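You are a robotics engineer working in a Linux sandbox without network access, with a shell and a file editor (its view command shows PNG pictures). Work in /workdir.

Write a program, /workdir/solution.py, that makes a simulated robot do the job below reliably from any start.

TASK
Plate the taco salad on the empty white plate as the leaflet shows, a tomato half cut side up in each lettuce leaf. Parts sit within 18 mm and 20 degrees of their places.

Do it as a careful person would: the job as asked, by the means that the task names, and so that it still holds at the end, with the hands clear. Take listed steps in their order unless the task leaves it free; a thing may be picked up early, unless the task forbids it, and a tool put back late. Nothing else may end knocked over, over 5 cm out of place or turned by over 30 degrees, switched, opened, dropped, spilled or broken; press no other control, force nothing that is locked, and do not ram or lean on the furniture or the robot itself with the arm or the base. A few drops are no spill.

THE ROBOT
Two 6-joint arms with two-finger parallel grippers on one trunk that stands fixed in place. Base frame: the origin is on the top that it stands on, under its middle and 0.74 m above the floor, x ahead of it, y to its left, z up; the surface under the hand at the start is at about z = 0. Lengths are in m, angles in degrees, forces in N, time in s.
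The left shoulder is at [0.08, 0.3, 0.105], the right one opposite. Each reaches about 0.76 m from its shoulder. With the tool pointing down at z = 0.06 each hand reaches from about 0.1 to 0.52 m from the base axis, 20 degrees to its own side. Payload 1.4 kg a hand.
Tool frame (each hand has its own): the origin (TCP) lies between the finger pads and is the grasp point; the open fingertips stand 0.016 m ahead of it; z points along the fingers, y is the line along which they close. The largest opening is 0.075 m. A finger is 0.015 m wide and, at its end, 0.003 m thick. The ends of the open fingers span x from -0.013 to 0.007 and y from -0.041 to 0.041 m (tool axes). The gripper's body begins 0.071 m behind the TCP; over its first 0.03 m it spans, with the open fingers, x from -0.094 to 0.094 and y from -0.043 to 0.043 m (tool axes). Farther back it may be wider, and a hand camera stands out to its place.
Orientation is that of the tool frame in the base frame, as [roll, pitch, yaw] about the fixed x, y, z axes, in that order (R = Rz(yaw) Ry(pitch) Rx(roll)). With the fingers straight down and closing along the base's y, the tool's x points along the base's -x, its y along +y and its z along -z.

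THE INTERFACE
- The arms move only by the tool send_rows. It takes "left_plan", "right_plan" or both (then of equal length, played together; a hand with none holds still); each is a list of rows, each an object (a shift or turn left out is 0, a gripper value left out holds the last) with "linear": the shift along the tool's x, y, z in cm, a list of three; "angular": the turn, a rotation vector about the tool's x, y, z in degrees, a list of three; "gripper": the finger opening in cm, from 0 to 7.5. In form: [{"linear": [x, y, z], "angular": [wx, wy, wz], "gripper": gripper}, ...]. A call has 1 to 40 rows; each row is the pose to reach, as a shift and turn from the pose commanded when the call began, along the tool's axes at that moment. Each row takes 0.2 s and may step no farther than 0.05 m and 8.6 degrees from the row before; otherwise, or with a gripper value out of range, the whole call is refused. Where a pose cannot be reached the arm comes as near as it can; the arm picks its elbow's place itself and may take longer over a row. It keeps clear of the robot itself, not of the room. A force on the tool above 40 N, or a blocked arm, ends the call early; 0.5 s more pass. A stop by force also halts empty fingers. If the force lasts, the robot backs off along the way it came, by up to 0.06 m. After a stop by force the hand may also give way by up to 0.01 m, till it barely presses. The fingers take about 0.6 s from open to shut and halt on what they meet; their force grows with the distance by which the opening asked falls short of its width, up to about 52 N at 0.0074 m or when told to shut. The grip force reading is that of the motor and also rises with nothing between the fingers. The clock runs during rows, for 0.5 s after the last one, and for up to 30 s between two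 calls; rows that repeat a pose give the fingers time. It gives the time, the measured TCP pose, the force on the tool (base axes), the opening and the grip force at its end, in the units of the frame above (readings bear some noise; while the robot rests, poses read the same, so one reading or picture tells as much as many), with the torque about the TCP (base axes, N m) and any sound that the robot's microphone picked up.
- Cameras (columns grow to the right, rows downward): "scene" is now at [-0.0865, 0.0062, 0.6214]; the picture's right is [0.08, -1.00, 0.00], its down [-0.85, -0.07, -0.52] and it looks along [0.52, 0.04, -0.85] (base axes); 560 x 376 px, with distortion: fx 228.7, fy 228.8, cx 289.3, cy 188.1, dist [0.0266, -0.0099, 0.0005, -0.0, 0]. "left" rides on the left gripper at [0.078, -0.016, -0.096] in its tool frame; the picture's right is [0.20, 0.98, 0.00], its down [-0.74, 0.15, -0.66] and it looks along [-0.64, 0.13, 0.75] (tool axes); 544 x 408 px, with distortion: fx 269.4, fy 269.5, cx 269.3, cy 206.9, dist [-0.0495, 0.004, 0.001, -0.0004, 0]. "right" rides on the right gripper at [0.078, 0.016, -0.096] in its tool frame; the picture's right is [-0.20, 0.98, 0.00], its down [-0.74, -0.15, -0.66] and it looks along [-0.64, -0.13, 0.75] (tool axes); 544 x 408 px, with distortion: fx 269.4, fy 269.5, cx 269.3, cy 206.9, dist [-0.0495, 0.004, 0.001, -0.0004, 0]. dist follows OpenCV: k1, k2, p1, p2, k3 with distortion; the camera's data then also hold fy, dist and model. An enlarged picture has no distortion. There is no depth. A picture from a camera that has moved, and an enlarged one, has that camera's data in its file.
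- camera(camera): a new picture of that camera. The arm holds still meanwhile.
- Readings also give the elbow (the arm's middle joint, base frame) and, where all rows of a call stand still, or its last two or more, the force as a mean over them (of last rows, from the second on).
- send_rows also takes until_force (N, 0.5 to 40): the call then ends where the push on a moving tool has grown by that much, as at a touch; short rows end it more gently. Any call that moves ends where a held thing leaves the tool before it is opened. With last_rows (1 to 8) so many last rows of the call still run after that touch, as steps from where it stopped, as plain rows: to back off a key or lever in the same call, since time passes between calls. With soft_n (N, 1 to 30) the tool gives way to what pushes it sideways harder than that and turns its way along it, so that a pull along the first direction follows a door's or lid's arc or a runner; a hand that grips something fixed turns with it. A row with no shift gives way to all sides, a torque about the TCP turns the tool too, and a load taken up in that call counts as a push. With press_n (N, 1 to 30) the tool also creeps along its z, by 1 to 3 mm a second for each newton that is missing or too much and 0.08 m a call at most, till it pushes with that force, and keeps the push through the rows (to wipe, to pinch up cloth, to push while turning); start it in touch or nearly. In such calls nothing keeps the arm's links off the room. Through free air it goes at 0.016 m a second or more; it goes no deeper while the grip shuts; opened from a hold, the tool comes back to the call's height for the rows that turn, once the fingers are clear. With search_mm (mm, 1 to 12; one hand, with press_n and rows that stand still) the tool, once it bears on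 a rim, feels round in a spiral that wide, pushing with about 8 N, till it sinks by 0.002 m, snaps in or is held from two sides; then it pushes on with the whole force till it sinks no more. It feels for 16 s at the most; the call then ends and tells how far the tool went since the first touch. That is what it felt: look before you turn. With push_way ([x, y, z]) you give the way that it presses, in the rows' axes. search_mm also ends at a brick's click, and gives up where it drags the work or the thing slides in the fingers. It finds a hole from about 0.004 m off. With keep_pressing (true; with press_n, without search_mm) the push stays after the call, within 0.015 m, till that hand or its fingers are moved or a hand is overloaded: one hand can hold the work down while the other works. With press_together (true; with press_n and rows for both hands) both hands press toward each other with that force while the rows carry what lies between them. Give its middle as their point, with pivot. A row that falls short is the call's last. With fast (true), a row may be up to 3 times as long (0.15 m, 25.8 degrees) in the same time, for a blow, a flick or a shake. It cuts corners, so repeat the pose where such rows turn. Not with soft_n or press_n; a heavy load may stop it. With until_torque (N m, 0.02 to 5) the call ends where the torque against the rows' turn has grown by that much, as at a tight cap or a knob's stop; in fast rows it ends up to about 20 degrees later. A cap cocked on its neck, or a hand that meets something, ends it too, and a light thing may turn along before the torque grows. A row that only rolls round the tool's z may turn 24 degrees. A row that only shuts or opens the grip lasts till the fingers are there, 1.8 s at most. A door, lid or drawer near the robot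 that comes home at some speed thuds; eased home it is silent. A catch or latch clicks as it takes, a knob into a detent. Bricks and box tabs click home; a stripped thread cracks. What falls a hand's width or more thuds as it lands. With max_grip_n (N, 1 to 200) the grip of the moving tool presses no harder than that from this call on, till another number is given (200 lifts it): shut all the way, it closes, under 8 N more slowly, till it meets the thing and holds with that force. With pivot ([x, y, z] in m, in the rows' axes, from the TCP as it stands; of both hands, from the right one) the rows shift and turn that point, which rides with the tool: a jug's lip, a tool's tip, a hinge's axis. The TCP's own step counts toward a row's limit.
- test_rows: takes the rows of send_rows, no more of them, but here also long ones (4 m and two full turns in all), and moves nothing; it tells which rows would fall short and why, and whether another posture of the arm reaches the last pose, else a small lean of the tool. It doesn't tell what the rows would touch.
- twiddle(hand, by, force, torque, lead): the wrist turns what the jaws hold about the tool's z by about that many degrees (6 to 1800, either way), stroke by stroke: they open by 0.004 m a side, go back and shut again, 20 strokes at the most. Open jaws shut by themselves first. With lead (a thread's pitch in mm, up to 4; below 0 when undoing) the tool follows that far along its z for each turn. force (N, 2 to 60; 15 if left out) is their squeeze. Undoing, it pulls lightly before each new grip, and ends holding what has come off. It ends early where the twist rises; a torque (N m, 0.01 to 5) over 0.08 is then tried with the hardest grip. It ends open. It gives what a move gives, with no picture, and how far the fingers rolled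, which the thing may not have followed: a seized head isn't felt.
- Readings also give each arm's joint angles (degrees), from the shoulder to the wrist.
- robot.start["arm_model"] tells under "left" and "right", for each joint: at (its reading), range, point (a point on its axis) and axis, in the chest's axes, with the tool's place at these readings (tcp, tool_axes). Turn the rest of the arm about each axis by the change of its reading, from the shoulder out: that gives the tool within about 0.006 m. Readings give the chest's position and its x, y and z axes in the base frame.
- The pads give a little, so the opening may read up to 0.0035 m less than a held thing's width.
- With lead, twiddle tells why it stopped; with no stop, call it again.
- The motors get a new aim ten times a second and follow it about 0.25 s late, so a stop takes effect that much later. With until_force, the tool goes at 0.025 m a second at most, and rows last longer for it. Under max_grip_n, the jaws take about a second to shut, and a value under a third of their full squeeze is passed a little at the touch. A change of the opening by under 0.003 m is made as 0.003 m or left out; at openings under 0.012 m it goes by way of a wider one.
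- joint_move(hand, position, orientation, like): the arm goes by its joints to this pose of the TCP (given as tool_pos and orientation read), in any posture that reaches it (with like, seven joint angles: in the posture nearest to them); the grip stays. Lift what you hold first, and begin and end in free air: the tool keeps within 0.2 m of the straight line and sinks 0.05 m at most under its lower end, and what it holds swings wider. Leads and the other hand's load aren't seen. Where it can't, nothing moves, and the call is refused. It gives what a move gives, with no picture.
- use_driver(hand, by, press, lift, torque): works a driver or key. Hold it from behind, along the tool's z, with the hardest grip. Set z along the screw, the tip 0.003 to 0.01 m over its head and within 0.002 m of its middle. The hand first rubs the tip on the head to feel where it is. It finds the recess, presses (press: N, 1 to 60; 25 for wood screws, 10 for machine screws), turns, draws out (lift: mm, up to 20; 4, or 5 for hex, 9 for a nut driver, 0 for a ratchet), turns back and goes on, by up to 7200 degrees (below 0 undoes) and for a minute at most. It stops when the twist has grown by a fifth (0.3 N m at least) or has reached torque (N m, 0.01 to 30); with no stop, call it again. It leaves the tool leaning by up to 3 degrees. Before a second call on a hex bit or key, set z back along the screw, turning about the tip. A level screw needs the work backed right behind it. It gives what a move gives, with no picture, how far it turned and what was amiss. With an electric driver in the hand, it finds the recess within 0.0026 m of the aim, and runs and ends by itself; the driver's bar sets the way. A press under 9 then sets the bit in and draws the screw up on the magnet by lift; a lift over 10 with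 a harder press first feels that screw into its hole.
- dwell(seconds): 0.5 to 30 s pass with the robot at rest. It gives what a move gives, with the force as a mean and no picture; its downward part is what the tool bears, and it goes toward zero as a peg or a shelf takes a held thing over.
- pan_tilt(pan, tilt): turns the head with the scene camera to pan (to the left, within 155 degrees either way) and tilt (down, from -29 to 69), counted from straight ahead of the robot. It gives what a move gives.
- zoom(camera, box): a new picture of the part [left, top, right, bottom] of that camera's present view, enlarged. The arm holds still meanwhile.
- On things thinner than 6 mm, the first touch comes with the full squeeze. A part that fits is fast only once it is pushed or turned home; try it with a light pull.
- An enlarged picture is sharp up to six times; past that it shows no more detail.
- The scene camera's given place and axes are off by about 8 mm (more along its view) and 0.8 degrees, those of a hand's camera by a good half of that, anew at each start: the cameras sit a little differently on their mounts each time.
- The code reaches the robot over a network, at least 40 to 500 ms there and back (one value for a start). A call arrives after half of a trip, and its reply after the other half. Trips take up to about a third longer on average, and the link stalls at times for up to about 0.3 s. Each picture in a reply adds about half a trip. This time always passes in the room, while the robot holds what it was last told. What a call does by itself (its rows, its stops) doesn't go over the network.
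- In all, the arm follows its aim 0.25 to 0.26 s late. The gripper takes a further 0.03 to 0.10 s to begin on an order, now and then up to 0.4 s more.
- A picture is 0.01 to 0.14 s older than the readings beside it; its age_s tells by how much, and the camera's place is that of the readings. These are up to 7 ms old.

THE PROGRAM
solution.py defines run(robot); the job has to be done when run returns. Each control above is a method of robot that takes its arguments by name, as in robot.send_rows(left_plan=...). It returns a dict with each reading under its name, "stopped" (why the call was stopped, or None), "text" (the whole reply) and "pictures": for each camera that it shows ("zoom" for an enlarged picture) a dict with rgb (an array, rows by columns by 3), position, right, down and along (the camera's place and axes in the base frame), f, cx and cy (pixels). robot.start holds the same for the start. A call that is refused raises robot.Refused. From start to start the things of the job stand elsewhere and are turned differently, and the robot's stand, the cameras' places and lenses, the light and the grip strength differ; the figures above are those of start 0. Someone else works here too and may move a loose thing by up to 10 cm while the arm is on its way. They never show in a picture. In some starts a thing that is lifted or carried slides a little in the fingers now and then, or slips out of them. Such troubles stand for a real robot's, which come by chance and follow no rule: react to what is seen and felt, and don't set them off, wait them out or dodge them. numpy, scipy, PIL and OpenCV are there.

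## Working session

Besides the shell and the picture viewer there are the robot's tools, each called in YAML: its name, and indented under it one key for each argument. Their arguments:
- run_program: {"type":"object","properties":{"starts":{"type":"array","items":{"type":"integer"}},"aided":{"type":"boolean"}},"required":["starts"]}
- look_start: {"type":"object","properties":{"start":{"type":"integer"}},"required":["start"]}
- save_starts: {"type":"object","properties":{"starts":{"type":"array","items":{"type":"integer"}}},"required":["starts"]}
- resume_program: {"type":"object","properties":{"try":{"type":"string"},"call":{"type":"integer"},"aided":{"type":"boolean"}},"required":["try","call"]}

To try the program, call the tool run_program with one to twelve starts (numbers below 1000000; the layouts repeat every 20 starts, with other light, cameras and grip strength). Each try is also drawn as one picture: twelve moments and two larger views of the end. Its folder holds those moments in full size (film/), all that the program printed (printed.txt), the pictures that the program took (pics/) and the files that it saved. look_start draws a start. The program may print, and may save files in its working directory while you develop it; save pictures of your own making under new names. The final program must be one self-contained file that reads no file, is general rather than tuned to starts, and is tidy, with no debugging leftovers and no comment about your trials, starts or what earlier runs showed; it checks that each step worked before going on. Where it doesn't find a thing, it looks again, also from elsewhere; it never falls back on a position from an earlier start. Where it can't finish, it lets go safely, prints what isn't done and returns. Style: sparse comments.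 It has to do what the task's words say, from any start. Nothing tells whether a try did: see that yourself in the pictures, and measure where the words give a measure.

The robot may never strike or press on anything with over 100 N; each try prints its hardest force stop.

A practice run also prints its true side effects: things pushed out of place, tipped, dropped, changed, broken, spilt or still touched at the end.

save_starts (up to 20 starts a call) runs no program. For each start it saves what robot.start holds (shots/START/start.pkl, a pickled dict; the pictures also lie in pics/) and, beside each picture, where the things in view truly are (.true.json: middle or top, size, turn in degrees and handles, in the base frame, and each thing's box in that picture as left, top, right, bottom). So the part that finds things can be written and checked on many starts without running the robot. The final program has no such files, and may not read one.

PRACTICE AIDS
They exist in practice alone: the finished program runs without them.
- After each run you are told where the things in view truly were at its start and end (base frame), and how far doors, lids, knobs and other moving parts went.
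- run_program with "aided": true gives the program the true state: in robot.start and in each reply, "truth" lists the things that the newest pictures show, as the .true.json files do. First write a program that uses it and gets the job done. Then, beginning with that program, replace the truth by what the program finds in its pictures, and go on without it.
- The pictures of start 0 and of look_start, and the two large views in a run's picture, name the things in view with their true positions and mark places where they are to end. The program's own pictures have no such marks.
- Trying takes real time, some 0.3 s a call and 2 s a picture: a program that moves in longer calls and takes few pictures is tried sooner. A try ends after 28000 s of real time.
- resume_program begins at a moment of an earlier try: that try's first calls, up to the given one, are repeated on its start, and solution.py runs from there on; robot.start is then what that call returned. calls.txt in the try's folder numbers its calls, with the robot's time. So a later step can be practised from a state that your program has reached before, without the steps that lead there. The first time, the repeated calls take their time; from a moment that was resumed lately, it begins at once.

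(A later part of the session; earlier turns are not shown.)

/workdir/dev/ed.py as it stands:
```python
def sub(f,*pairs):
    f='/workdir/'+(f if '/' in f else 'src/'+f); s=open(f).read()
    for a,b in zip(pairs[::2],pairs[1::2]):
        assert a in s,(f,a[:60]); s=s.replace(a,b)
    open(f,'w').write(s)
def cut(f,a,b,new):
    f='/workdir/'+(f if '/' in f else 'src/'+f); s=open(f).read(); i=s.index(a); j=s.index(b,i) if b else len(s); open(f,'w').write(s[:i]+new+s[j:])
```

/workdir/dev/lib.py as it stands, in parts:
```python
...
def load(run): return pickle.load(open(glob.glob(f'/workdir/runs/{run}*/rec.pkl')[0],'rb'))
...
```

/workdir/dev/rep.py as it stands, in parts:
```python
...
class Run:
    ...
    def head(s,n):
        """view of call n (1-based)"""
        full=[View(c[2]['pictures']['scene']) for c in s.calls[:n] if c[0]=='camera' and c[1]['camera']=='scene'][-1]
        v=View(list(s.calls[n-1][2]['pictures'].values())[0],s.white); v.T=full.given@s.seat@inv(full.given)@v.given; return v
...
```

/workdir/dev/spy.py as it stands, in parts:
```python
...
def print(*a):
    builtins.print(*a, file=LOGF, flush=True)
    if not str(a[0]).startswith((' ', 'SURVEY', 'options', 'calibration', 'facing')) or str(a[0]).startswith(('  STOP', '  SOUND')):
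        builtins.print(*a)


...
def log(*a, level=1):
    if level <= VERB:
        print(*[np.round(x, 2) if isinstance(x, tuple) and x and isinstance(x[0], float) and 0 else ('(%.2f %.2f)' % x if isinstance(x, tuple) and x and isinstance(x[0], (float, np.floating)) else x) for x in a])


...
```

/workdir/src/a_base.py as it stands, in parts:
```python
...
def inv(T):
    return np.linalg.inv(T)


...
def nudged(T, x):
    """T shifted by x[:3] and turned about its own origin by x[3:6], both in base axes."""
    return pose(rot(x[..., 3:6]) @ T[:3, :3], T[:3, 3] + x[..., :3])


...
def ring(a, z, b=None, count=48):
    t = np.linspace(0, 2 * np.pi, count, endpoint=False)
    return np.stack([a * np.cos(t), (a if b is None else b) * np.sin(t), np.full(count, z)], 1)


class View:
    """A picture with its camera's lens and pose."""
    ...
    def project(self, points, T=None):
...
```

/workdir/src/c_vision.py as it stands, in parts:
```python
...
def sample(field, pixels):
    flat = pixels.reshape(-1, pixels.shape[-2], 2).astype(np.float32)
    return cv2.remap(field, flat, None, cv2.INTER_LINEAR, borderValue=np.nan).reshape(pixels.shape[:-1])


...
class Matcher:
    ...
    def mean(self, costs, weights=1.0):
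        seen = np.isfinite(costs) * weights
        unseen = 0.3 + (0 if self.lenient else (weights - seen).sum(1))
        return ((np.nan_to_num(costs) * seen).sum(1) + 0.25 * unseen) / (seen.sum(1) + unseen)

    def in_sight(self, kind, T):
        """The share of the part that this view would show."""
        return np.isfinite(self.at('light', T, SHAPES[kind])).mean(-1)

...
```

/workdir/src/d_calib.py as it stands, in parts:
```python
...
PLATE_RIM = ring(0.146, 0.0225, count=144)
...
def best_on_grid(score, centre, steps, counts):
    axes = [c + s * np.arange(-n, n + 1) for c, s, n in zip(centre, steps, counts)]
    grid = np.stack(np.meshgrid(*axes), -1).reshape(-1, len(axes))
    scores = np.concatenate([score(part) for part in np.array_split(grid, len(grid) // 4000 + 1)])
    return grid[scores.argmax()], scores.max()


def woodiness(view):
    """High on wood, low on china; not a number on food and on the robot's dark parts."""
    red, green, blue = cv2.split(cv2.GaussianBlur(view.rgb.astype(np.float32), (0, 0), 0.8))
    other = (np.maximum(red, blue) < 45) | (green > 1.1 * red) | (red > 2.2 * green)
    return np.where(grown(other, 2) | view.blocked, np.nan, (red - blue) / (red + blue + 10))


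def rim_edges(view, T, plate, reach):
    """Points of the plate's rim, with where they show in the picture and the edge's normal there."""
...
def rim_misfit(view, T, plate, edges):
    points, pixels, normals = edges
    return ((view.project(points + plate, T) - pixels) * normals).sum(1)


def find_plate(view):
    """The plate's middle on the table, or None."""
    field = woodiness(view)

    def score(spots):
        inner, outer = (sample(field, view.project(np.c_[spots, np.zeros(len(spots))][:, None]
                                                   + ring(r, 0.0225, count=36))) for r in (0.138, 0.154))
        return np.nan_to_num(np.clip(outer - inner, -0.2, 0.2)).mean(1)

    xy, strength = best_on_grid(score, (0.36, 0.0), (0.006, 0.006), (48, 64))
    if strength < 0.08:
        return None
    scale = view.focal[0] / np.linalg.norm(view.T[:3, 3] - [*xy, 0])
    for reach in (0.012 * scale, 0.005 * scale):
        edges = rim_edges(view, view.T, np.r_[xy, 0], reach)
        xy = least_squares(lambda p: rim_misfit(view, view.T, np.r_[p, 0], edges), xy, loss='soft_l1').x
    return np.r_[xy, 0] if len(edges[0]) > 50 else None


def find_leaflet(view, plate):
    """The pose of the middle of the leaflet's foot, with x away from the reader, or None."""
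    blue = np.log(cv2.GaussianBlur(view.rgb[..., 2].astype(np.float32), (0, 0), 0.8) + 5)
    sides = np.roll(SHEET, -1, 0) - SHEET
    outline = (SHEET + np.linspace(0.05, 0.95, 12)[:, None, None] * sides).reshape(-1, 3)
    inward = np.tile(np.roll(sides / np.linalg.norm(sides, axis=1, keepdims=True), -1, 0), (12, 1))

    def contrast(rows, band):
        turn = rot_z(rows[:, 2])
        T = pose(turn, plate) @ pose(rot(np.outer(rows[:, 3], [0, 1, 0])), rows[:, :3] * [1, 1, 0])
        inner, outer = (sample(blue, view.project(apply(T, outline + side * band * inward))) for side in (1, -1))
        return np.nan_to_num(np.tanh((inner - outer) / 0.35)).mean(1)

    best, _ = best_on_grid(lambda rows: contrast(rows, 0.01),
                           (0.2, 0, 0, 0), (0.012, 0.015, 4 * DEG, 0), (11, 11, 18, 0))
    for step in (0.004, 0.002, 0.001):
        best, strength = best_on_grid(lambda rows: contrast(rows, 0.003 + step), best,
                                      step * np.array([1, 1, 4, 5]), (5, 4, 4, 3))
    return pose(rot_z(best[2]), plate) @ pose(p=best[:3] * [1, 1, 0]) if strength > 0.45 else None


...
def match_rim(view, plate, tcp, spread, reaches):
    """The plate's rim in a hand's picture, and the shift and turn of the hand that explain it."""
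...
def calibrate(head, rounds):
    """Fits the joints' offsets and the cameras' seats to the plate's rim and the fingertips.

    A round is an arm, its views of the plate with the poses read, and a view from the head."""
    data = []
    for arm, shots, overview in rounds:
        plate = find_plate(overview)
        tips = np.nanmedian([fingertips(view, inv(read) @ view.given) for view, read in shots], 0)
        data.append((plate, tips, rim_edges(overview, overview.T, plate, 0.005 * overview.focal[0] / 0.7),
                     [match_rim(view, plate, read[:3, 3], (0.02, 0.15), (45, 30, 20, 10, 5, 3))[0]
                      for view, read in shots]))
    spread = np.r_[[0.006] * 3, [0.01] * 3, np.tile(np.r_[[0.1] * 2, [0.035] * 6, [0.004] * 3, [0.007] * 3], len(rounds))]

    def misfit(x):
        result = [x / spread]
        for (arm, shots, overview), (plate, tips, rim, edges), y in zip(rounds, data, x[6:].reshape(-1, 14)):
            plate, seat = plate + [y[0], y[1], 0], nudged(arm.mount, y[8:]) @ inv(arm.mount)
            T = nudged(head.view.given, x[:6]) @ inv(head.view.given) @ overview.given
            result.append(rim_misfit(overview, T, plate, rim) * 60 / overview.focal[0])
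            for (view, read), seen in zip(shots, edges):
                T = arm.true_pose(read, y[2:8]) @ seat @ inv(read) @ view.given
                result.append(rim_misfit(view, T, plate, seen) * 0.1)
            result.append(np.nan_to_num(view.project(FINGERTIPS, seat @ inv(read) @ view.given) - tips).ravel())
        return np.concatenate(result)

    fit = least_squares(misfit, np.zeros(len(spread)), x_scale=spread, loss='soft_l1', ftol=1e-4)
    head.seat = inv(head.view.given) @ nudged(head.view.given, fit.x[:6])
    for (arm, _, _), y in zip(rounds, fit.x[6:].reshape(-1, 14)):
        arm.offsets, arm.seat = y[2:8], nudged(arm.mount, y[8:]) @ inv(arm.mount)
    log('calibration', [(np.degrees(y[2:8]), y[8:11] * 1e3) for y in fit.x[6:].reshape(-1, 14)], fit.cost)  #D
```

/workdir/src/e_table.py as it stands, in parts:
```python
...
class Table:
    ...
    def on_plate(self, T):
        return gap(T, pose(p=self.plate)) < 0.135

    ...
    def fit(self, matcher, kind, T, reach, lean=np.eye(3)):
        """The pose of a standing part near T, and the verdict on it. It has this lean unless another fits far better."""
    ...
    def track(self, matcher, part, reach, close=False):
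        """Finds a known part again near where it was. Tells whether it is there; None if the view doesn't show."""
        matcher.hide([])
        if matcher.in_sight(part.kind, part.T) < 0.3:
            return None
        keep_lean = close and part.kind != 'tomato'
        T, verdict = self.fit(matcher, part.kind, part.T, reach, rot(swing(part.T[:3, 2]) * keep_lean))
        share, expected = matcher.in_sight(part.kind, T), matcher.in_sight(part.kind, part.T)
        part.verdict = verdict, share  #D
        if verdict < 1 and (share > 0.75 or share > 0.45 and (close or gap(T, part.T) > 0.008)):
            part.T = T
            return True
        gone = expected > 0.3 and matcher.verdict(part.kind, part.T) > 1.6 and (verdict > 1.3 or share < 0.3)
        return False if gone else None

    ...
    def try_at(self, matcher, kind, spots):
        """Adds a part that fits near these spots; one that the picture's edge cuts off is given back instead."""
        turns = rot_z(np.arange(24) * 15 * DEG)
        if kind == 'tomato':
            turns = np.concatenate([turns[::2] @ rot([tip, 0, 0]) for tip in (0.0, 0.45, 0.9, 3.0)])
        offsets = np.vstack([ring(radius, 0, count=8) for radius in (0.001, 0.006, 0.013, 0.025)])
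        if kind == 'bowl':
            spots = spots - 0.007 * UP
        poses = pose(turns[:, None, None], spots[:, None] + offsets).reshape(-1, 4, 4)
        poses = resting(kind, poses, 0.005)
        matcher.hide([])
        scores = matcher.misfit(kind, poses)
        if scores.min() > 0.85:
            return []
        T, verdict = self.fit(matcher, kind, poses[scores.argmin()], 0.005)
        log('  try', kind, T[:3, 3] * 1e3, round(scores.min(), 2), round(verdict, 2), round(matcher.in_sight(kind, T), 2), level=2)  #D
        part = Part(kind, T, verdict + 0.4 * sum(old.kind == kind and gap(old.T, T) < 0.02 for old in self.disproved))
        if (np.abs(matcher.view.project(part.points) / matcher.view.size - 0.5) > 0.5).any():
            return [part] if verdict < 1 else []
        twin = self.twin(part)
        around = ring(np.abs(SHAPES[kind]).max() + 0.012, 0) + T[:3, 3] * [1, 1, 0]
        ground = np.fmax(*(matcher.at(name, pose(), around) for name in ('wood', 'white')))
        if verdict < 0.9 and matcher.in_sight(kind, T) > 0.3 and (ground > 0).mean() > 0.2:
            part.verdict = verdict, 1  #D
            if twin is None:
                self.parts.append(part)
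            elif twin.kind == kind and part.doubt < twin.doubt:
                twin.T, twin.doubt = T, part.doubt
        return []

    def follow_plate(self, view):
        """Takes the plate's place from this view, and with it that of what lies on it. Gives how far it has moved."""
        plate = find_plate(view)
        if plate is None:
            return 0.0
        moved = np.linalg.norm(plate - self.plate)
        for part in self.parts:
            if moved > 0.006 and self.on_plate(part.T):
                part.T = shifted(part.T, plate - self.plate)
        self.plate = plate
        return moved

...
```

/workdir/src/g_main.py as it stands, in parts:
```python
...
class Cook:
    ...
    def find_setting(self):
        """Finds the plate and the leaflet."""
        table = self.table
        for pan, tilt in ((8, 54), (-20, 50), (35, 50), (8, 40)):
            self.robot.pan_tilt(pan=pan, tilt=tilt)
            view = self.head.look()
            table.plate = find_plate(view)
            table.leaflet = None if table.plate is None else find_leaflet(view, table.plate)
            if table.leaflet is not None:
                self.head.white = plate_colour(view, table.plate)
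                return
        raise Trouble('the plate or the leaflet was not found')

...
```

View /tmp/a.png

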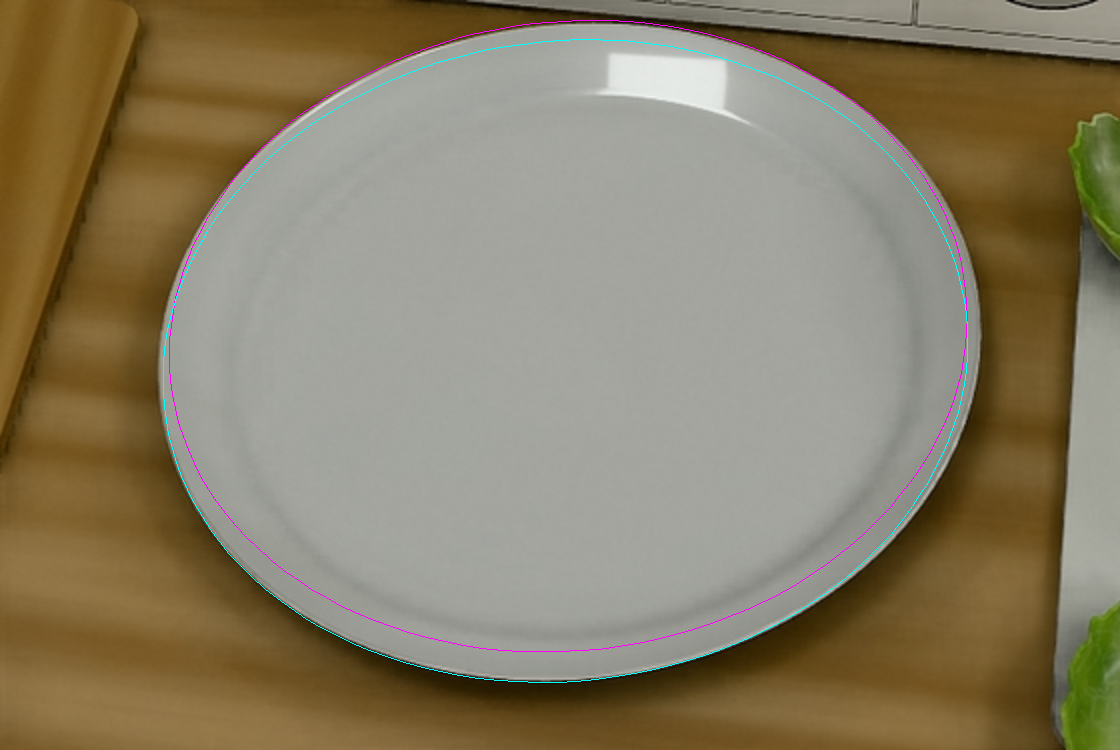

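```bash
cd /workdir/dev; cat ed.py; cat > /tmp/e.py <<'E'
import sys; sys.path.insert(0,'/workdir/dev')
from ed import *
cut('d_calib.py','def find_plate(view):','def find_leaflet',
'''def find_rim(view):
    """The plate's middle on the table and the edges of its rim. The camera may be nearer or farther than given."""
    field = woodiness(view)

    def score(spots):
        inner, outer = (sample(field, view.project(np.c_[spots, np.zeros(len(spots))][:, None]
                                                   + ring(r, 0.0225, count=36))) for r in (0.137, 0.156))
        return np.nan_to_num(np.clip(outer - inner, -0.2, 0.2)).mean(1)

    xy, strength = best_on_grid(score, (0.36, 0.0), (0.006, 0.006), (48, 64))
    if strength < 0.08:
        return None, None
    spot, eye = np.r_[xy, 0], view.T[:3, 3] - PLATE_RIM.mean(0)
    for reach in np.array([0.015, 0.007, 0.004]) * view.focal[0] / np.linalg.norm(spot - eye):
        edges = rim_edges(view, view.T, spot, reach)
        spot = least_squares(lambda p: np.r_[rim_misfit(view, view.T, p, edges), p[2] / 0.02], spot, loss='soft_l1').x
    return (eye + (spot - eye) * eye[2] / (eye - spot)[2], edges) if len(edges[0]) > 50 else (None, None)


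''')
sub('d_calib.py','''        plate = find_plate(overview)
''','''        plate, rim = find_rim(overview)
''','''        data.append((plate, tips, rim_edges(overview, overview.T, plate, 0.005 * overview.focal[0] / 0.7),
                     [match_rim(view, plate, read[:3, 3], (0.02, 0.15), (45, 30, 20, 10, 5, 3))[0]
                      for view, read in shots]))
    spread = np.r_[[0.006] * 3, [0.01] * 3, np.tile(np.r_[[0.1] * 2, [0.035] * 6, [0.004] * 3, [0.007] * 3], len(rounds))]
''','''        edges = [match_rim(view, plate, read[:3, 3], (0.02, 0.15), (45, 30, 20, 10, 5, 3))[0] for view, read in shots]
        data.append((plate, tips, rim, edges))
    per_arm = np.repeat([0.1, 0.035, 0.004, 0.007], [2, 6, 3, 3])
    spread = np.r_[0.005, 0.005, 0.012, [0.01] * 3, np.tile(per_arm, len(rounds))]
''','''            T = nudged(head.view.given, x[:6]) @ inv(head.view.given) @ overview.given
''','''            T = head.view.given @ nudged(np.eye(4), x[:6]) @ inv(head.view.given) @ overview.given
''','''    head.seat = inv(head.view.given) @ nudged(head.view.given, fit.x[:6])
''','''    head.seat = nudged(np.eye(4), fit.x[:6])
''',"log('calibration', ","log('calibration', fit.x[:6] * 1e3, ")
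sub('e_table.py','plate = find_plate(view)','plate = find_rim(view)[0]',
'(verdict > 1.3 or share < 0.3)','(verdict > 1.3 or share < 0.12)',
'''        if verdict < 0.9 and matcher.in_sight(kind, T) > 0.3 and (ground > 0).mean() > 0.2:
''','''        if verdict < 0.9 and matcher.in_sight(kind, T) > 0.3 and (self.on_plate(T) or (ground > 0).mean() > 0.2):
''')
sub('g_main.py','table.plate = find_plate(view)','table.plate = find_rim(view)[0]')
E
python /tmp/e.py; grep -n find_plate ../src/*.py
cat > /tmp/t1.py <<'E'
import sys; sys.path.insert(0,'/workdir/dev')
from rep import *
import glob,os
for d in sorted(glob.glob('/workdir/runs/06[0-9]_*'))+sorted(glob.glob('/workdir/runs/05[0-9]_*')):
    try: st,calls=pickle.load(open(d+'/calls.pkl','rb'))[:2]
    except Exception as e: continue
    out=[]
    if not any(c[0]=='pan_tilt' for c in calls): continue
    for c in calls[:22]:
        if c[2].get('pictures') and c[1].get('camera')=='scene':
            p,e=find_rim(View(list(c[2]['pictures'].values())[0])); out.append(None if p is None else (p[:2]*1e3,len(e[0])))
    print(os.path.basename(d),out)
E
python /tmp/t1.py
```

```text
def sub(f,*pairs):
    f='/workdir/'+(f if '/' in f else 'src/'+f); s=open(f).read()
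    for a,b in zip(pairs[::2],pairs[1::2]):
        assert a in s,(f,a[:60]); s=s.replace(a,b)
    open(f,'w').write(s)
def cut(f,a,b,new):
    f='/workdir/'+(f if '/' in f else 'src/'+f); s=open(f).read(); i=s.index(a); j=s.index(b,i) if b else len(s); open(f,'w').write(s[:i]+new+s[j:])
064_start1 [(array([371.8,  11.5]), 143), (array([371.7,  11.5]), 143), (array([370.9,  10.2]), 114)]
064_start10 [(array([360.3, 104.1]), 130), (array([360.3, 104. ]), 130), (array([359.2, 102.6]), 144)]
064_start12 [(array([341.4,   5.1]), 144), (array([341.3,   5.2]), 144), (array([340.3,   4.1]), 125)]
064_start2 [(array([336.8,  20.3]), 144), (array([336.8,  20.5]), 144), (array([335.9,  19.2]), 120)]
064_start34 [(array([402. , 103.3]), 144), (array([329.2, 157.9]), 144), (array([328.4, 157.4]), 144)]
064_start7 [(array([340.3,  65.6]), 144), (array([340.3,  65.6]), 144), (array([339.1,  64.3]), 102)]
069_start2 [(array([336.8,  20.3]), 144), (array([336.8,  20.4]), 144), (array([335.9,  19.2]), 120)]
069_start40 [(array([371.3,   5.5]), 143), (array([371.3,   5.5]), 144), (array([371.1,   4.5]), 125)]
069_start43 [(array([332.1, 114.4]), 144), (array([332.1, 114.4]), 144), (array([330.8, 113.4]), 107)]
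069_start44 [(array([356. , 106.6]), 133), (array([356. , 106.6]), 133), (array([355.3, 105.5]), 137)]
069_start45 [(array([310.8, 112.2]), 144), (array([310.8, 112.3]), 144), (array([310.6, 111.5]), 118)]
069_start46 [(array([371.4, 153. ]), 132), (array([371.4, 153. ]), 132), (array([370.6, 151.8]), 116)]
069_start48 [(array([362.9, 100.9]), 143), (array([362.9, 100.8]), 144), (array([362.8,  99.9]), 110)]
069_start49 [(array([350.3, 101.9]), 144), (array([350.3, 101.9]), 144), (array([349.4, 100.8]), 114)]
```

```bash
cd /workdir/dev; ls probes; cat probes/many.py probes/small.py probes/lime3.py; for r in 062_start12 063_start12 065_start12 066_start10 067_start12 068_start10; do echo == $r; head -c 2500 ../runs/$r/printed.txt; done
```

```text
hook.py
lim.py
lime1.py
lime2.py
lime3.py
many.py
poll.py
pos.py
selfc.py
small.py
styles.py
sway.py
thin.py
thin2.py
wall.py
import numpy as np, collections
def run(robot):
    s = robot.start
    side = min(('left', 'right'), key=lambda k: s[k + '_tool_pos'][2])
    rng = np.random.default_rng(0)
    def g(mm, **k):
        r = robot.send_rows(**{side + '_plan': [{'gripper': mm / 10}]}, **k)
        return round(r[side + '_gripper_width'] * 1e3, 1), r[side + '_grasp_force']
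    g(W + 10, max_grip_n=200)
    for name, steps, count in PLANS:
        out = []
        for rep in range(count):
            g(W + rng.uniform(9, 20))
            out.append([g(W + d) for d in steps])
            if out[-1][-1][0] < W - 5 or len(out) > 3 and max(o[-1][1] for o in out[-3:]) < 0.5: break
        a = np.array(out)
        print(name, len(a)); np.save(name + '.npy', a)
        for j in range(len(steps)):
            print('  widths', sorted(collections.Counter(a[:, j, 0].tolist()).items()))
        print('  force', np.percentile(a[:, -1, 1], [0, 5, 50, 95, 100]).round(1), 'first', a[:4, -1].tolist(), 'last', a[-4:, -1].tolist())
    g(W + 10)
import numpy as np, collections
def run(robot):
    s = robot.start
    side = min(('left', 'right'), key=lambda k: s[k + '_tool_pos'][2])
    rng = np.random.default_rng(0)
    def g(mm, **k):
        r = robot.send_rows(**{side + '_plan': [{'gripper': mm / 10}]}, **k)
        return mm, round(r[side + '_gripper_width'] * 1e3, 1), r[side + '_grasp_force']
    g(W + 10, max_grip_n=200)
    out = []
    for rep in range(COUNT):
        g(W + rng.uniform(11, 20))
        row = [g(W + 4 + rng.uniform(*SPREAD))]
        for _ in range(2):
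            row.append(g(row[-1][1] - rng.uniform(*STEP)))
        out.append(row)
        if len(out) > 5 and max(o[-1][2] for o in out[-5:]) < 0.5: break
    a = np.array(out); np.save('small.npy', a)
    print(len(a), 'force', np.percentile(a[:, -1, 2], [0, 5, 50, 95, 100]).round(1))
    for j in (1, 2):
        print('steps', np.percentile(a[:, j - 1, 1] - a[:, j, 1] + a[:, j, 2] / 7, [0, 5, 50, 95, 100]).round(1))
    g(W + 10)
import numpy as np
def run(robot):
    side = 'right'
    rng = np.random.default_rng(0)
    def rd(r): return round(r[side + '_gripper_width'] * 1e3, 1), r[side + '_grasp_force'], bool(r['stopped'])
    def g(mm, n=1, **k):
        return rd(robot.send_rows(**{side + '_plan': [{'gripper': mm / 10}] * n}, **k))
    out = []
    for rep in range(200):
        g(rng.uniform(48, 62))
        a = g(0, max_grip_n=4)
        b = rd(robot.dwell(seconds=1))
        out.append(a + b)
        if b[0] < 30: break
    a = np.array(out, float)
    print(len(a), 'stops', a[:, 2].sum())
    for j in (0, 1, 3, 4): print(np.percentile(a[:, j], [0, 2, 10, 50, 90, 98, 100]).round(1))
    print(a[:4].tolist(), a[-4:].tolist())
    g(60)
== 062_start12
  STOP 88 stopped in row 3 (left hand): the held thing left the tool; the commanded pose is now the measured one
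  STOP 151 stopped in row 1 (left hand): the held thing left the tool; the commanded pose is now the measured one
trouble the plate is not where it was
  STOP 253 stopped in row 4 (left hand): the held thing left the tool; the commanded pose is now the measured one
trouble the plate is not where it was
trouble the bowl slipped
trouble the plate is not where it was
  STOP 336 stopped in row 2 (left hand): the held thing left the tool; the commanded pose is now the measured one
FINAL tries {} cpu 34
SCORE bow4/-1 lea218/36 lea312/-32 lea156/-76 tom397 tom489 tom326 sou256 sal278 lim448/-115 lim283/115
== 063_start12
Traceback (most recent call last):
  File "solution.py", line 6, in run
    show('start')
    ~~~~^^^^^^^^^
  File "solution.py", line 5, in show
    print(tag,r['left_tool_pos'],r['left_orientation'],r['left_gripper_width'],r['left_grasp_force'],[(t['centre'],t['yaw'],t['tilt']) for t in r['truth'] if 'bowl' in t['name']])
              ~^^^^^^^^^^^^^^^^^
KeyError: 'left_tool_pos'
== 065_start12
(37.5, 40.0, 'S', "time: 818.1\nleft_tool_pos: [-0.0377, 0.5544, 0.1509]\nleft_orientation: [-179.1, -0.7, -158.4]\nleft_contact_force: [0.4, 0.9, 0.5]\nleft_mean force: [0.54, -0.17, 0.02]\nleft_torque: [-0.02, 0.01, 0.05]\nleft_gripper_width: 0.075\nleft_grasp_force: 0.0\nleft_joint angles: [-101.5, 2.1, 0.0, 96.8, 82.2, 90.5, -79.9]\nleft_elbow: [0.0539, 0.329, 0.3689]\nright_tool_pos: [0.2534, -0.3553, 0.0274]\nright_orientation: [178.3, 3.9, -174.6]\nright_contact_force: [1.3, 0.1, 0.5]\nright_mean force: [-0.11, -0.3, 0.26]\nright_torque: [0.0, -0.02, 0.0]\nright_gripper_width: 0.0375\nright_grasp_force: 40.0\nright_joint angles: [-14.2, -5.0, 0.0, 131.6, 50.3, 87.1, -19.6]\nright_elbow: [0.057, -0.2989, 0.3679]\nright joints allow a turn about the tool's z of: [150.0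, -100.0]\nchest position: [-0.0, -0.0001, 0.105]\nchest axes: [[1.0, 0.0, 0.0], [0.0, 1.0, 0.0], [0.0, 0.0, 1.0]]\nhead pan, tilt: [8.0, 54.0]\nstopped in row 1 (right hand): the held thing left the tool; the commanded pose is now the measured one")
0.0372 39.9
plain 49.3 46.2/0.1 43.2/0.0 40.8/2.7 | 40.8 2.6
plain 47.8 44.7/0.0 41.8/0.0 40.0/6.2 | 40.0 5.9
plain 47.0 44.0/0.0 41.3/1.2 37.0/41.6S | 37.0 42.2
plain 47.0 44.0/0.0 41.0/0.8 36.7/42.2S | 36.7 42.2
plain 49.8 46.7/0.2 43.7/0.0 41.0/0.6 36.7/42.9S | 36.7 43.0
plain 49.8 46.7/0.0 43.7/0.0 41.0/0.8 36.7/42.5S | 36.7 42.2
plain 48.8 45.7/0.1 42.8/0.0 40.3/2.4 | 40.3 2.9
plain 49.3 46.2/0.1 43.2/0.1 40.5/1.4 36.5/43.9S | 36.5 43.4
plain 48.5 45.5/0.0 42.5/0.1 40.0/2.9 | 40.0 3.0
plain 50.0 47.0/0.0 44.0/0.1 41.0/0.0 39.3/5.9 | 39.3 6.6
plain 49.3 46.2/0.1 43.2/0.0 40.5/0.7 36.5/42.8S | 36.5 43.0
plain 47.5 44.5/0.0 41.5/0.1 39.5/4.8 | 39.5 5.2
cap 48.8 44.7/0.1 41.8/0.2 39.0/7.5 | 39.0 7.0
cap 47.0 43.0/0.1 39.8/4.1 | 39.8 4.0
cap 49.8 45.7/0.1 41.8/0.1 39.5/4.3 | 39.5 4.2
cap 46.5 42.5/0.0 40.3/1.9 36.5/44.4S | 36.5 44.1
cap 50.5 46.5/0.0 42.5/0.0 40.0/3.1 | 40.0 3.0
cap 48.0 44.0/0.0 40.3/1.5 39.3/5.8 | 39.3 5.5
cap 48.3 44.2/0.1 40.5/0.6 39.0/6.9S | 39.0 6.5
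cap 48.0 44.0/0.1 40.3/1.7 39.0/5.8 | 39.0 5.7
cap 47.0 43.0/0.1 39.8/3.2 | 39.8 3.0
cap 48.0 44.0/0.0 40.3/1.1 39.3/5.0 | 39.3 5.8
cap 50.3 46.2/0.1 42.3/0.1 39.8/3.2 | 39.8 3.2
cap 49.8 46.7/0.0 42.8/0.1 40.0/1.6 39.8/3.2 | 39.8 3.3
== 066_start10
0.0345 39.9
== 067_start12
-1.6 41.5/1.2>40.0/8 41.0/0.9>39.3/7 40.5/0.8>39.0/8 40.3/1.0>38.7/8S 40.3/0.6>38.7/7S 40.3/0.6>38.5/7S 40.0/0.7>38.5/7
-2.0 41.5/1.5>40.0/8 40.5/1.7>36.5/43S 40.3/1.5>38.7/8 40.0/1.6>38.5/8 40.0/0.5>36.2/43S 40.0/1.1>38.5/8 39.5/1.9>36.0/44S
-2.9 41.5/1.4>39.8/8S 40.8/0.9>36.5/45S 40.0/1.5>37.7/15>10 39.8/1.9>38.0/10 40.3/0.9>36.0/45S 40.0/0.5>38.2/7S 40.0/1.3>35.7/45S
-3.5 41.3/1.2>39.3/17>14 40.5/0.5>38.0/14 40.3/1.3>37.7/14 40.3/0.9>37.5/17>14 40.3/0.9>38.0/12 39.5/1.9>37.2/15 39.8/1.2>37.7/11
-2.4x4 41.3/1.3>37.0/42S 40.3/1.8>36.5/44S 40.0/1.4>36.0/44S 40.0/1.4>36.2/44S 40.0/0.5>36.0/44S 39.5/1.8>35.7/46S 39.8/0.7>36.0/44S
ramp 41.0/0.4>39.0/10 40.5/0.8>39.0/6 40.3/0.9>36.2/43S 40.3/1.1>36.2/43S 40.3/0.7>36.2/39S>5 40.0/0.6>38.5/6 40.0/0.4>38.0/9
shut4 41.3/0.4>39.5/7 40.3/0.8>39.3/4 40.3/0.6>38.5/8 40.3/0.6>38.2/5 39.8/1.9>39.5/3 39.8/1.1>39.0/4 39.8/1.6>38.7/5
shut7 40.8/1.3>39.3/9 40.5/0.9>38.5/10 40.0/1.4>38.2/10 40.0/1.6>38.5/8 40.0/1.0>38.5/8 40.0/0.7>38.5/6 40.0/0.5>38.0/9
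-2.4cap4 41.0/1.6>39.8/6 40.5/0.8>39.0/6 40.5/0.7>39.3/4 40.0/1.8>36.2/44S 40.0/0.4>39.0/6 39.8/1.5>36.0/43S 39.8/0.6>38.7/5
reorder 41.0/1.1>36.7/43S 40.3/0.6>36.2/44S 40.5/0.6>36.2/42S 40.3/1.0>36.2/43S 40.0/1.5>38.7/3S>44 40.0/0.8>36.0/43S 40.0/0.8>36.0/43S
== 068_start10
200 stops 0.0
[39.1 39.8 40.3 40.5 41.2 41.4 41.4]
[ 2.4  2.7  3.7  6.5  8.6 13.  19.3]
[40.3 40.3 40.3 40.5 41.2 41.4 41.4]
[2.4 2.6 3.5 6.6 8.2 8.8 9.1]
[[41.4, 2.7, 0.0, 41.4, 2.6, 0.0], [39.6, 19.3, 0.0, 40.5, 7.8, 0.0], [40.3, 8.6, 0.0, 40.3, 8.7, 0.0], [40.0, 8.7, 0.0, 40.5, 7.4, 0.0]] [[40.5, 7.8, 0.0, 40.5, 7.4, 0.0], [40.5, 6.7, 0.0, 40.5, 6.4, 0.0], [40.7, 5.9, 0.0, 40.7, 6.3, 0.0], [40.3, 7.7, 0.0, 40.3, 7.7, 0.0]]
```

```bash
cd /workdir/dev; cat t_calls.py t_grips.py; python t_calls.py 069_start44 104 125; sed -n 140,160p ../runs/069_start44/calls.txt | cut -c1-200
```

```text
from rep import *
r=Run(sys.argv[1]); lo,hi=map(int,sys.argv[2:4]); t0=0
for i,(n,k,rep) in enumerate(r.calls):
    if n=='send_rows':
        for a in r.arms:
            if a.side+'_plan' in k:
                rows=k[a.side+'_plan']; P=a.aim@pose(rot(np.radians(rows[-1]['angular'])),np.array(rows[-1]['linear'])/100)
                a.take(rep); a.aim=a.read if rep['stopped'] else P
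                if lo<=i+1<=hi: print(i+1,a.side[0],len(rows),f"{rep['time']-t0:.1f}s",'tool',a.tool[:3,3]*1e3,'off',(a.read-a.aim)[:3,3]*1e3,'g',round(rows[-1].get('gripper',-1)*10),f'{a.width*1e3:.1f}/{a.squeeze}','F',rep[a.side+'_contact_force'],'STOP' if rep['stopped'] else '')
        t0=rep['time']
import pickle,glob,sys,numpy as np
for f in sorted(glob.glob('../runs/0[4-9]*/calls.pkl')+glob.glob('../runs/1*/calls.pkl')):
    if f<'../runs/'+sys.argv[1]: continue
    try: d=pickle.load(open(f,'rb'))
    except Exception as e: continue
    calls=d[1]
    last={'left':None,'right':None}
    for i,(n,k,rep) in enumerate(calls):
        if n!='send_rows': continue
        for s in last:
            if s+'_plan' in k:
                g=k[s+'_plan'][-1].get('gripper')
                w,F=rep[s+'_gripper_width']*1e3,rep[s+'_grasp_force']
                p=last[s]
                if p and g is not None and len(k[s+'_plan'])==1 and 1.5<p[0]-g*10<3 and (p[3] or F>6.5):
                    print(f[8:-10],i+1,s[0],'prev',f'{p[0]:.1f}/{p[1]}','lastorder',round(p[2],1),'carried' if p[3] else '','order',round(g*10,1),'->',f'{w:.1f}/{F}','STOP' if rep['stopped'] else '')
                last[s]=(w,F,g*10 if g is not None else (p[2] if p else 75),g is None)
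109 r 20 7.7s tool [ 323.4 -158.5   93.6] off [ 1.8 -0.2  2.7] g -10 75.0/0.0 F [0.5, 0.8, 0.4] 
112 r 4 2.8s tool [ 330.6 -162.5   73.5] off [0.5 1.1 2.9] g 68 68.0/0.0 F [-2.2, -0.6, -0.3] 
113 r 3 1.3s tool [ 329.7 -162.7   54.8] off [2.3 0.3 4. ] g -10 68.0/0.0 F [0.2, 0.0, -0.4] 
115 r 6 2.9s tool [ 325.2 -163.1   30.5] off [ 2.8 -0.3  3.6] g -10 68.0/0.1 F [-0.7, 0.1, -0.2] 
116 r 1 1.0s tool [ 324.7 -163.3   28.3] off [ 2.3 -0.5  1.4] g 52 52.0/0.0 F [0.8, 0.2, 0.3] 
117 r 1 0.8s tool [ 324.7 -163.4   28.3] off [ 2.3 -0.6  1.4] g 50 49.0/0.1 F [0.6, -0.3, -0.7] 
118 r 1 1.3s tool [ 324.5 -163.2   28.3] off [ 2.1 -0.4  1.4] g 47 46.0/0.1 F [1.0, -0.7, -0.6] 
119 r 1 1.1s tool [ 324.6 -163.4   28.3] off [0. 0. 0.] g 44 43.6/2.7 F [0.8, 0.3, 0.0] STOP
120 r 12 3.1s tool [394.4   4.1  66.1] off [ 1.3 -1.7  1.2] g -10 43.6/3.3 F [-1.6, -0.7, -1.4] 
123 r 11 4.6s tool [392.2  11.5  67.4] off [-0.9  1.5  1.2] g -10 43.6/3.3 F [-6.9, -5.1, -2.1] 
124 r 4 1.4s tool [391.9  11.1  41.7] off [-1.2  1.2 -0.4] g -10 43.6/4.1 F [4.7, 3.0, 1.1] 
140 220.9 s test_rows
141 228.3 s send_rows
142 229.4 s dwell
143 229.5 s zoom
144 231.4 s send_rows
145 232.8 s send_rows
146 233.9 s dwell
147 235.7 s send_rows
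148 236.8 s send_rows
149 238.1 s send_rows
150 239.4 s send_rows
151 240.9 s send_rows
152 242.2 s send_rows
153 243.2 s send_rows
154 244.6 s send_rows
155 245.6 s send_rows
156 251.3 s send_rows
157 252.4 s dwell
158 252.5 s camera
159 254.0 s send_rows
160 255.8 s send_rows
```

```bash
cd /workdir/dev; python t_calls.py 069_start44 140 172; cat ../runs/069_start44/printed.txt | head -30;  cat > /tmp/t1.py <<'E'
import pickle,glob,sys,numpy as np
# all leaf/tomato pinch sequences in recent runs
for f in sorted(glob.glob('/workdir/runs/06[49]*/calls.pkl')):
    calls=pickle.load(open(f,'rb'))[1]
    seq=[]
    for i,(n,k,rep) in enumerate(calls):
        one=[s for s in('left','right') if n=='send_rows' and len(k.get(s+'_plan',[]))==1 and 'gripper' in k[s+'_plan'][0]]
        if one:
            s=one[0]; seq.append((k[s+'_plan'][0]['gripper']*10,rep[s+'_gripper_width']*1e3,rep[s+'_grasp_force'],'S' if rep['stopped'] else ''))
        else:
            if len(seq)>1 and 49<seq[0][0]<53: print(f[14:-10],i,' '.join(f'{w:.1f}/{F}{S}' for g,w,F,S in seq))
            seq=[]
E
python /tmp/t1.py
```

```text
141 l 34 10.5s tool [ 199.6 -104.9   91.4] off [-1.3  0.   2.2] g -10 74.6/0.1 F [-0.1, 1.3, -0.6] 
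144 l 5 3.1s tool [ 197.4 -112.7   72.1] off [ 0.8 -0.1  3.3] g 68 67.7/0.0 F [0.7, -0.9, 0.8] 
145 l 4 1.4s tool [ 198.6 -112.1   50.1] off [-1.8 -0.4  0.9] g -10 67.7/0.0 F [-1.6, 6.1, -1.5] 
147 l 6 2.9s tool [ 205.1 -111.6   30.5] off [-0.5 -1.4  2.1] g -10 67.7/0.1 F [0.1, 0.3, 0.4] 
148 l 1 1.1s tool [ 205.8 -110.5   28.1] off [ 0.2 -0.3 -0.3] g 52 51.7/0.0 F [-0.1, -0.1, -0.3] 
149 l 1 1.3s tool [ 205.7 -110.1   28.3] off [ 0.1  0.1 -0.1] g 49 48.7/0.1 F [-0.4, -0.1, -0.7] 
150 l 1 1.3s tool [ 205.7 -110.1   28.3] off [ 0.1  0.1 -0.1] g 46 45.8/0.3 F [0.6, -0.3, -0.8] 
151 l 1 1.5s tool [ 205.9 -111.1   29.5] off [ 0.3 -0.9  1.1] g 43 43.7/0.2 F [-0.9, 0.5, -0.1] 
152 l 1 1.3s tool [ 206.1 -110.8   28.3] off [ 0.5 -0.6 -0.1] g 41 40.8/0.6 F [0.5, -1.4, 0.8] 
153 l 1 1.0s tool [ 206.2 -110.8   28.3] off [ 0.6 -0.6 -0.1] g 45 44.8/0.0 F [-0.7, 0.2, -0.4] 
154 l 1 1.4s tool [ 206.2 -110.8   28.3] off [ 0.6 -0.6 -0.1] g 42 41.8/0.1 F [-0.1, 0.5, 0.0] 
155 l 1 1.0s tool [ 206.2 -110.8   28.3] off [0. 0. 0.] g 39 39.5/3.3 F [-0.4, 0.1, -0.5] STOP
156 l 25 5.7s tool [391.4 191.6 105.7] off [-1.   0.8  1.3] g -10 39.5/3.6 F [-3.3, 0.2, -2.0] 
159 l 3 2.7s tool [394.4 191.7 105.5] off [-1.1  0.6 -0.3] g -10 39.5/3.1 F [-2.1, -0.1, -1.5] 
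160 l 6 1.8s tool [395.7 190.5  44.3] off [ 0.2 -0.5  1.1] g -10 39.5/3.2 F [-3.6, 1.6, -0.6] 
162 l 4 2.5s tool [395.1 191.2  29.6] off [-0.1 -0.3  1.7] g -10 39.5/3.8 F [-0.2, 0.3, 0.3] 
163 l 1 1.0s tool [394.7 191.5  27.4] off [-0.5  0.  -0.5] g 49 48.5/0.1 F [0.2, 0.2, 0.9] 
164 l 1 0.9s tool [394.7 191.5  27.4] off [-0.5  0.  -0.5] g -10 48.5/0.1 F [0.7, 0.1, 0.2] 
165 l 6 1.8s tool [397.2 194.1  74. ] off [-0.5 -0.1 -3. ] g -10 48.5/0.0 F [0.4, -0.4, 0.0] 
166 l 3 1.3s tool [397.3 194.1  97.8] off [ 0.  -0.  -1.2] g 75 75.0/0.1 F [3.7, -1.2, 0.8] 
169 l 20 6.0s tool [-35.5 562.  150.2] off [ 0.3 -1.3  0.1] g 75 75.0/0.1 F [0.8, -2.5, -1.8] 
  STOP 95 stopped in row 4 (right hand): the held thing left the tool; the commanded pose is now the measured one
  STOP 119 stopped in row 1 (right hand): the held thing left the tool; the commanded pose is now the measured one
  STOP 155 stopped in row 1 (left hand): the held thing left the tool; the commanded pose is now the measured one
  STOP 185 stopped in row 1 (right hand): the held thing left the tool; the commanded pose is now the measured one
  STOP 246 stopped in row 1 (right hand): the held thing left the tool; the commanded pose is now the measured one
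  STOP 307 stopped in row 1 (right hand): the held thing left the tool; the commanded pose is now the measured one
  STOP 341 stopped in row 1 (left hand): the held thing left the tool; the commanded pose is now the measured one
The taco salad is plated.
FINAL tries {} cpu 52
SCORE bow2/0 lea5/-4 lea6/-1 lea2/-2 tom7 tom5 tom3 sou2 sal1 lim1/0 lim1/1
064_start1 116 52.0/0.0 49.0/0.0 46.0/0.0 43.6/3.7S
064_start1 149 52.0/0.3 48.8/0.3 45.8/0.1 43.2/1.8
064_start1 179 52.6/0.1 49.6/0.1 46.6/0.1 43.8/1.3 42.0/6.4
064_start1 208 52.0/0.1 49.0/0.2 46.0/0.0 43.8/4.8
064_start1 325 50.8/0.1 47.8/0.1 44.8/0.2 43.2/7.4
064_start1 356 51.0/0.0 48.0/0.7 45.2/0.3 44.0/11.3
064_start10 170 52.0/0.0 49.0/0.2 46.0/0.0 43.7/3.0S
064_start10 202 52.0/0.1 49.0/0.1 46.0/0.1 43.2/4.4S
064_start10 231 52.7/0.1 49.7/0.0 46.7/0.0 43.9/2.2
064_start10 260 52.0/0.1 49.0/0.0 46.0/0.0 43.7/3.6S
064_start10 407 51.1/0.1 48.1/0.0 45.1/0.0 43.7/10.3
064_start10 438 50.8/0.0 47.8/0.1 44.9/0.0 43.7/10.5
064_start12 150 52.0/0.1 49.0/0.1 46.0/0.1 43.5/3.4S
064_start12 180 52.5/0.1 49.5/0.1 46.5/0.1 44.2/3.2S
064_start12 211 52.0/0.1 49.0/0.0 46.0/0.0 43.7/3.9S
064_start12 241 51.7/0.1 48.8/0.1 46.0/0.8 43.0/6.1
064_start12 403 51.0/0.0 48.0/0.0 45.0/0.1 43.5/9.2
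064_start12 432 51.5/0.0 48.5/0.0 45.5/0.1 44.0/7.9
064_start2 194 51.8/0.0 49.0/0.0 46.1/0.1 43.6/3.1
064_start2 235 52.6/0.1 49.7/0.0 46.8/0.1 43.9/2.5
064_start2 468 51.1/0.1 47.9/0.1 45.0/0.1 42.8/4.9
064_start2 497 50.8/0.0 47.9/0.0 45.0/0.1 43.9/11.1
064_start34 105 52.0/0.2 48.8/0.1 46.0/0.0 43.6/2.7S
064_start34 136 52.0/0.0 48.8/0.1 46.0/0.0 43.6/3.3S
064_start34 166 52.0/0.1 48.8/0.1 46.0/0.0 43.6/3.4S
064_start34 336 51.6/0.1 48.8/0.1 45.6/0.2 44.0/8.4
064_start34 364 51.2/0.1 48.0/0.0 44.8/0.1 44.0/10.4
064_start7 85 51.9/0.0 48.9/0.0 45.9/0.0 42.9/0.2 39.9/0.0 36.9/0.1 45.9/0.1
064_start7 108 51.9/0.1 48.9/0.1 45.9/0.0 43.2/1.9
064_start7 140 51.9/0.0 48.9/0.1 45.9/0.0 43.5/3.4S
064_start7 169 52.5/0.1 49.5/0.0 46.5/0.0 44.1/2.7S
064_start7 198 51.9/0.0 48.9/0.2 45.9/0.5 42.9/5.7
064_start7 316 51.0/0.1 48.0/0.2 45.0/0.1 42.9/5.1
064_start7 346 51.0/0.0 48.0/0.1 45.0/1.2 44.1/17.0
069_start2 114 51.8/0.0 49.0/0.2 46.1/0.0 43.6/3.0
069_start2 144 52.6/0.1 49.7/0.1 46.4/0.1 43.9/2.4S
069_start2 175 51.8/0.2 49.0/0.2 46.1/0.1 43.6/4.1S
069_start40 97 51.8/0.1 49.0/0.1 46.1/0.2 43.8/3.5S
069_start40 129 51.8/0.1 48.6/0.0 45.8/0.8 49.9/0.1 47.0/0.1 44.5/2.2
069_start40 165 51.8/0.0 49.0/0.0 46.1/0.1 43.8/4.0S
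069_start43 101 52.0/0.1 49.0/0.0 46.1/0.1 43.6/3.2
069_start43 133 52.6/0.0 49.5/0.1 46.4/0.2 43.9/2.7S
069_start43 164 52.0/0.1 49.0/0.1 46.1/0.1 43.7/3.1
069_start44 119 52.0/0.0 49.0/0.1 46.0/0.1 43.6/2.7S
069_start44 155 51.7/0.0 48.7/0.1 45.8/0.3 43.7/0.2 40.8/0.6 44.8/0.0 41.8/0.1 39.5/3.3S
069_start44 185 52.6/0.0 49.6/0.1 46.6/0.0 44.2/2.4S
069_start44 216 52.0/0.1 49.0/0.0 46.0/0.0 42.8/5.8
069_start45 95 52.0/0.1 49.0/0.1 46.0/0.0 43.6/3.4S
069_start45 125 52.0/0.0 49.0/0.1 46.0/0.1 43.8/4.3S
069_start45 153 51.7/0.0 48.8/0.0 45.8/0.1 43.0/5.9
069_start45 183 52.0/0.2 49.0/0.1 46.0/0.0 43.8/4.1S
069_start45 216 52.5/0.0 49.5/0.1 46.5/0.0 44.1/3.4S
069_start48 86 52.0/0.1 49.0/0.1 46.0/0.0 43.6/3.5S
069_start48 134 52.6/0.0 49.6/0.1 46.6/0.1 43.8/1.5 48.8/0.1 45.8/0.1 43.4/2.1S
069_start48 164 52.8/0.0 49.6/0.1 46.8/0.0 44.0/2.0
069_start48 195 52.0/0.0 49.0/0.0 46.0/0.1 43.6/3.8S
069_start49 87 52.7/0.0 49.8/0.0 46.7/0.2 44.2/2.6
069_start49 119 52.0/0.1 49.0/0.0 46.0/0.1 43.5/2.9S
069_start49 150 52.0/0.0 49.0/0.1 46.0/0.2 43.7/3.2S
```

```bash
cd /workdir/dev; sed -i 's/49<seq\[0\]\[0\]<53/35<seq[0][0]<39/' /tmp/t1.py; python /tmp/t1.py; python - <<'E'
import pickle,glob,numpy as np
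# noise of the grip force with nothing between the fingers
F=[]
for f in sorted(glob.glob('/workdir/runs/069*/calls.pkl')):
    calls=pickle.load(open(f,'rb'))[1]; G=[]
    for n,k,rep in calls:
        for s in ('left','right'):
            if n=='send_rows' and s+'_plan' in k and len(k[s+'_plan'])==1 and 'gripper' in k[s+'_plan'][0] and (47.5<rep[s+'_gripper_width']*1e3<53 or 33<rep[s+'_gripper_width']*1e3<38): G.append(rep[s+'_grasp_force'])
    print(f[14:-10],np.bincount(np.round(np.array(G)*10).astype(int)))
E
```

```text
064_start1 237 37.0/0.0 34.0/0.1 31.0/0.0 28.4/2.8
064_start1 268 37.6/0.1 34.4/0.0 31.6/0.1 28.8/1.5
064_start1 297 36.8/0.2 33.8/0.0 30.8/0.1 28.6/4.0
064_start10 290 37.0/0.1 34.0/0.0 31.1/0.0 28.8/4.6S
064_start10 320 36.8/0.0 33.8/0.1 30.8/0.1 28.3/3.4S
064_start10 349 37.0/0.1 34.0/0.0 31.1/0.0 28.8/4.5S
064_start10 378 37.5/0.0 34.5/0.2 31.5/0.2 29.2/2.7
064_start12 271 36.7/0.1 33.8/0.1 30.7/0.0 28.3/2.9S
064_start12 318 37.0/0.0 34.0/0.1 31.0/0.0 28.5/2.3
064_start12 374 37.0/0.0 34.0/0.1 31.0/0.0 28.5/2.6
064_start2 350 37.1/0.1 33.8/0.0 31.0/0.1 28.4/3.3
064_start2 380 37.4/0.2 34.6/0.1 31.7/0.0 28.8/1.4
064_start2 411 37.1/0.1 33.8/0.0 31.0/0.0 28.8/3.5S
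064_start34 196 37.6/0.0 34.4/0.1 31.6/0.1 28.8/1.8
064_start34 243 37.6/0.1 34.4/0.1 31.6/0.0 29.2/2.6
064_start34 277 36.8/0.0 34.0/0.1 31.2/0.0 28.4/2.9
064_start34 307 36.8/0.1 33.6/0.2 30.8/0.1 28.8/3.8S
064_start7 227 36.9/0.1 33.9/0.2 30.9/0.1 28.5/3.2S
064_start7 257 37.5/0.1 34.5/0.1 31.5/0.0 28.8/1.4
064_start7 286 36.9/0.2 33.9/0.1 30.9/0.0 28.5/2.3
069_start2 205 36.7/0.0 33.8/0.0 30.6/0.2 28.4/4.7
069_start2 235 37.1/0.2 33.8/0.0 31.0/0.1 28.4/3.0
069_start2 265 37.4/0.2 34.6/0.0 31.7/0.0 29.2/2.5
069_start40 195 36.8/0.1 33.9/0.1 30.7/0.1 28.5/3.8
069_start40 229 37.8/0.1 34.6/0.5 31.7/0.1 29.1/1.6 33.9/0.2 31.0/0.1 28.5/2.1
069_start40 262 37.1/0.0 33.9/0.0 31.0/0.2 28.8/4.0
069_start43 195 37.6/0.1 34.7/0.0 31.7/0.0 29.2/2.5
069_start43 225 37.1/0.0 34.0/0.1 31.0/0.0 28.8/4.7
069_start43 255 36.7/0.0 33.8/0.0 30.8/0.0 28.4/3.4S
069_start43 288 37.1/0.0 34.0/0.2 31.0/0.1 28.6/2.8
069_start44 246 37.0/0.2 34.0/0.1 31.0/0.0 28.6/3.5S
069_start44 276 37.6/0.1 34.6/0.1 31.6/0.1 29.2/2.5
069_start44 307 37.0/0.0 34.0/0.0 31.0/0.1 28.7/3.6S
069_start44 341 36.8/0.1 33.8/0.0 30.8/0.0 28.6/3.7S
069_start45 246 36.8/0.0 33.8/0.0 30.8/0.0 28.6/4.7
069_start45 277 37.6/0.0 34.6/0.0 31.6/0.1 29.0/2.0
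069_start45 309 37.1/0.1 34.1/0.1 30.9/0.0 28.5/2.7S
069_start48 225 37.0/0.0 34.0/0.1 31.0/0.0 28.6/3.5S
069_start48 255 37.6/0.1 34.6/0.1 31.6/0.0 29.2/2.4
069_start48 285 37.0/0.1 34.0/0.1 31.0/0.1 28.8/3.8S
069_start48 316 37.6/0.0 34.8/0.0 31.6/0.1 29.2/2.5
069_start49 180 37.7/0.0 34.8/0.1 31.8/0.0 29.0/2.2
069_start49 210 37.0/0.1 34.0/0.1 31.0/0.1 28.5/2.8
069_start49 240 37.5/0.0 34.5/0.0 31.5/0.0 29.0/2.3
069_start2 [8 8 5]
069_start40 [ 8 11  2  0  0  1]
069_start43 [ 9 12  2]
069_start44 [10 14  2]
069_start45 [11 11  1  0  0  0  1]
069_start46 []
069_start48 [11 16  0  1]
069_start49 [11  8]
```

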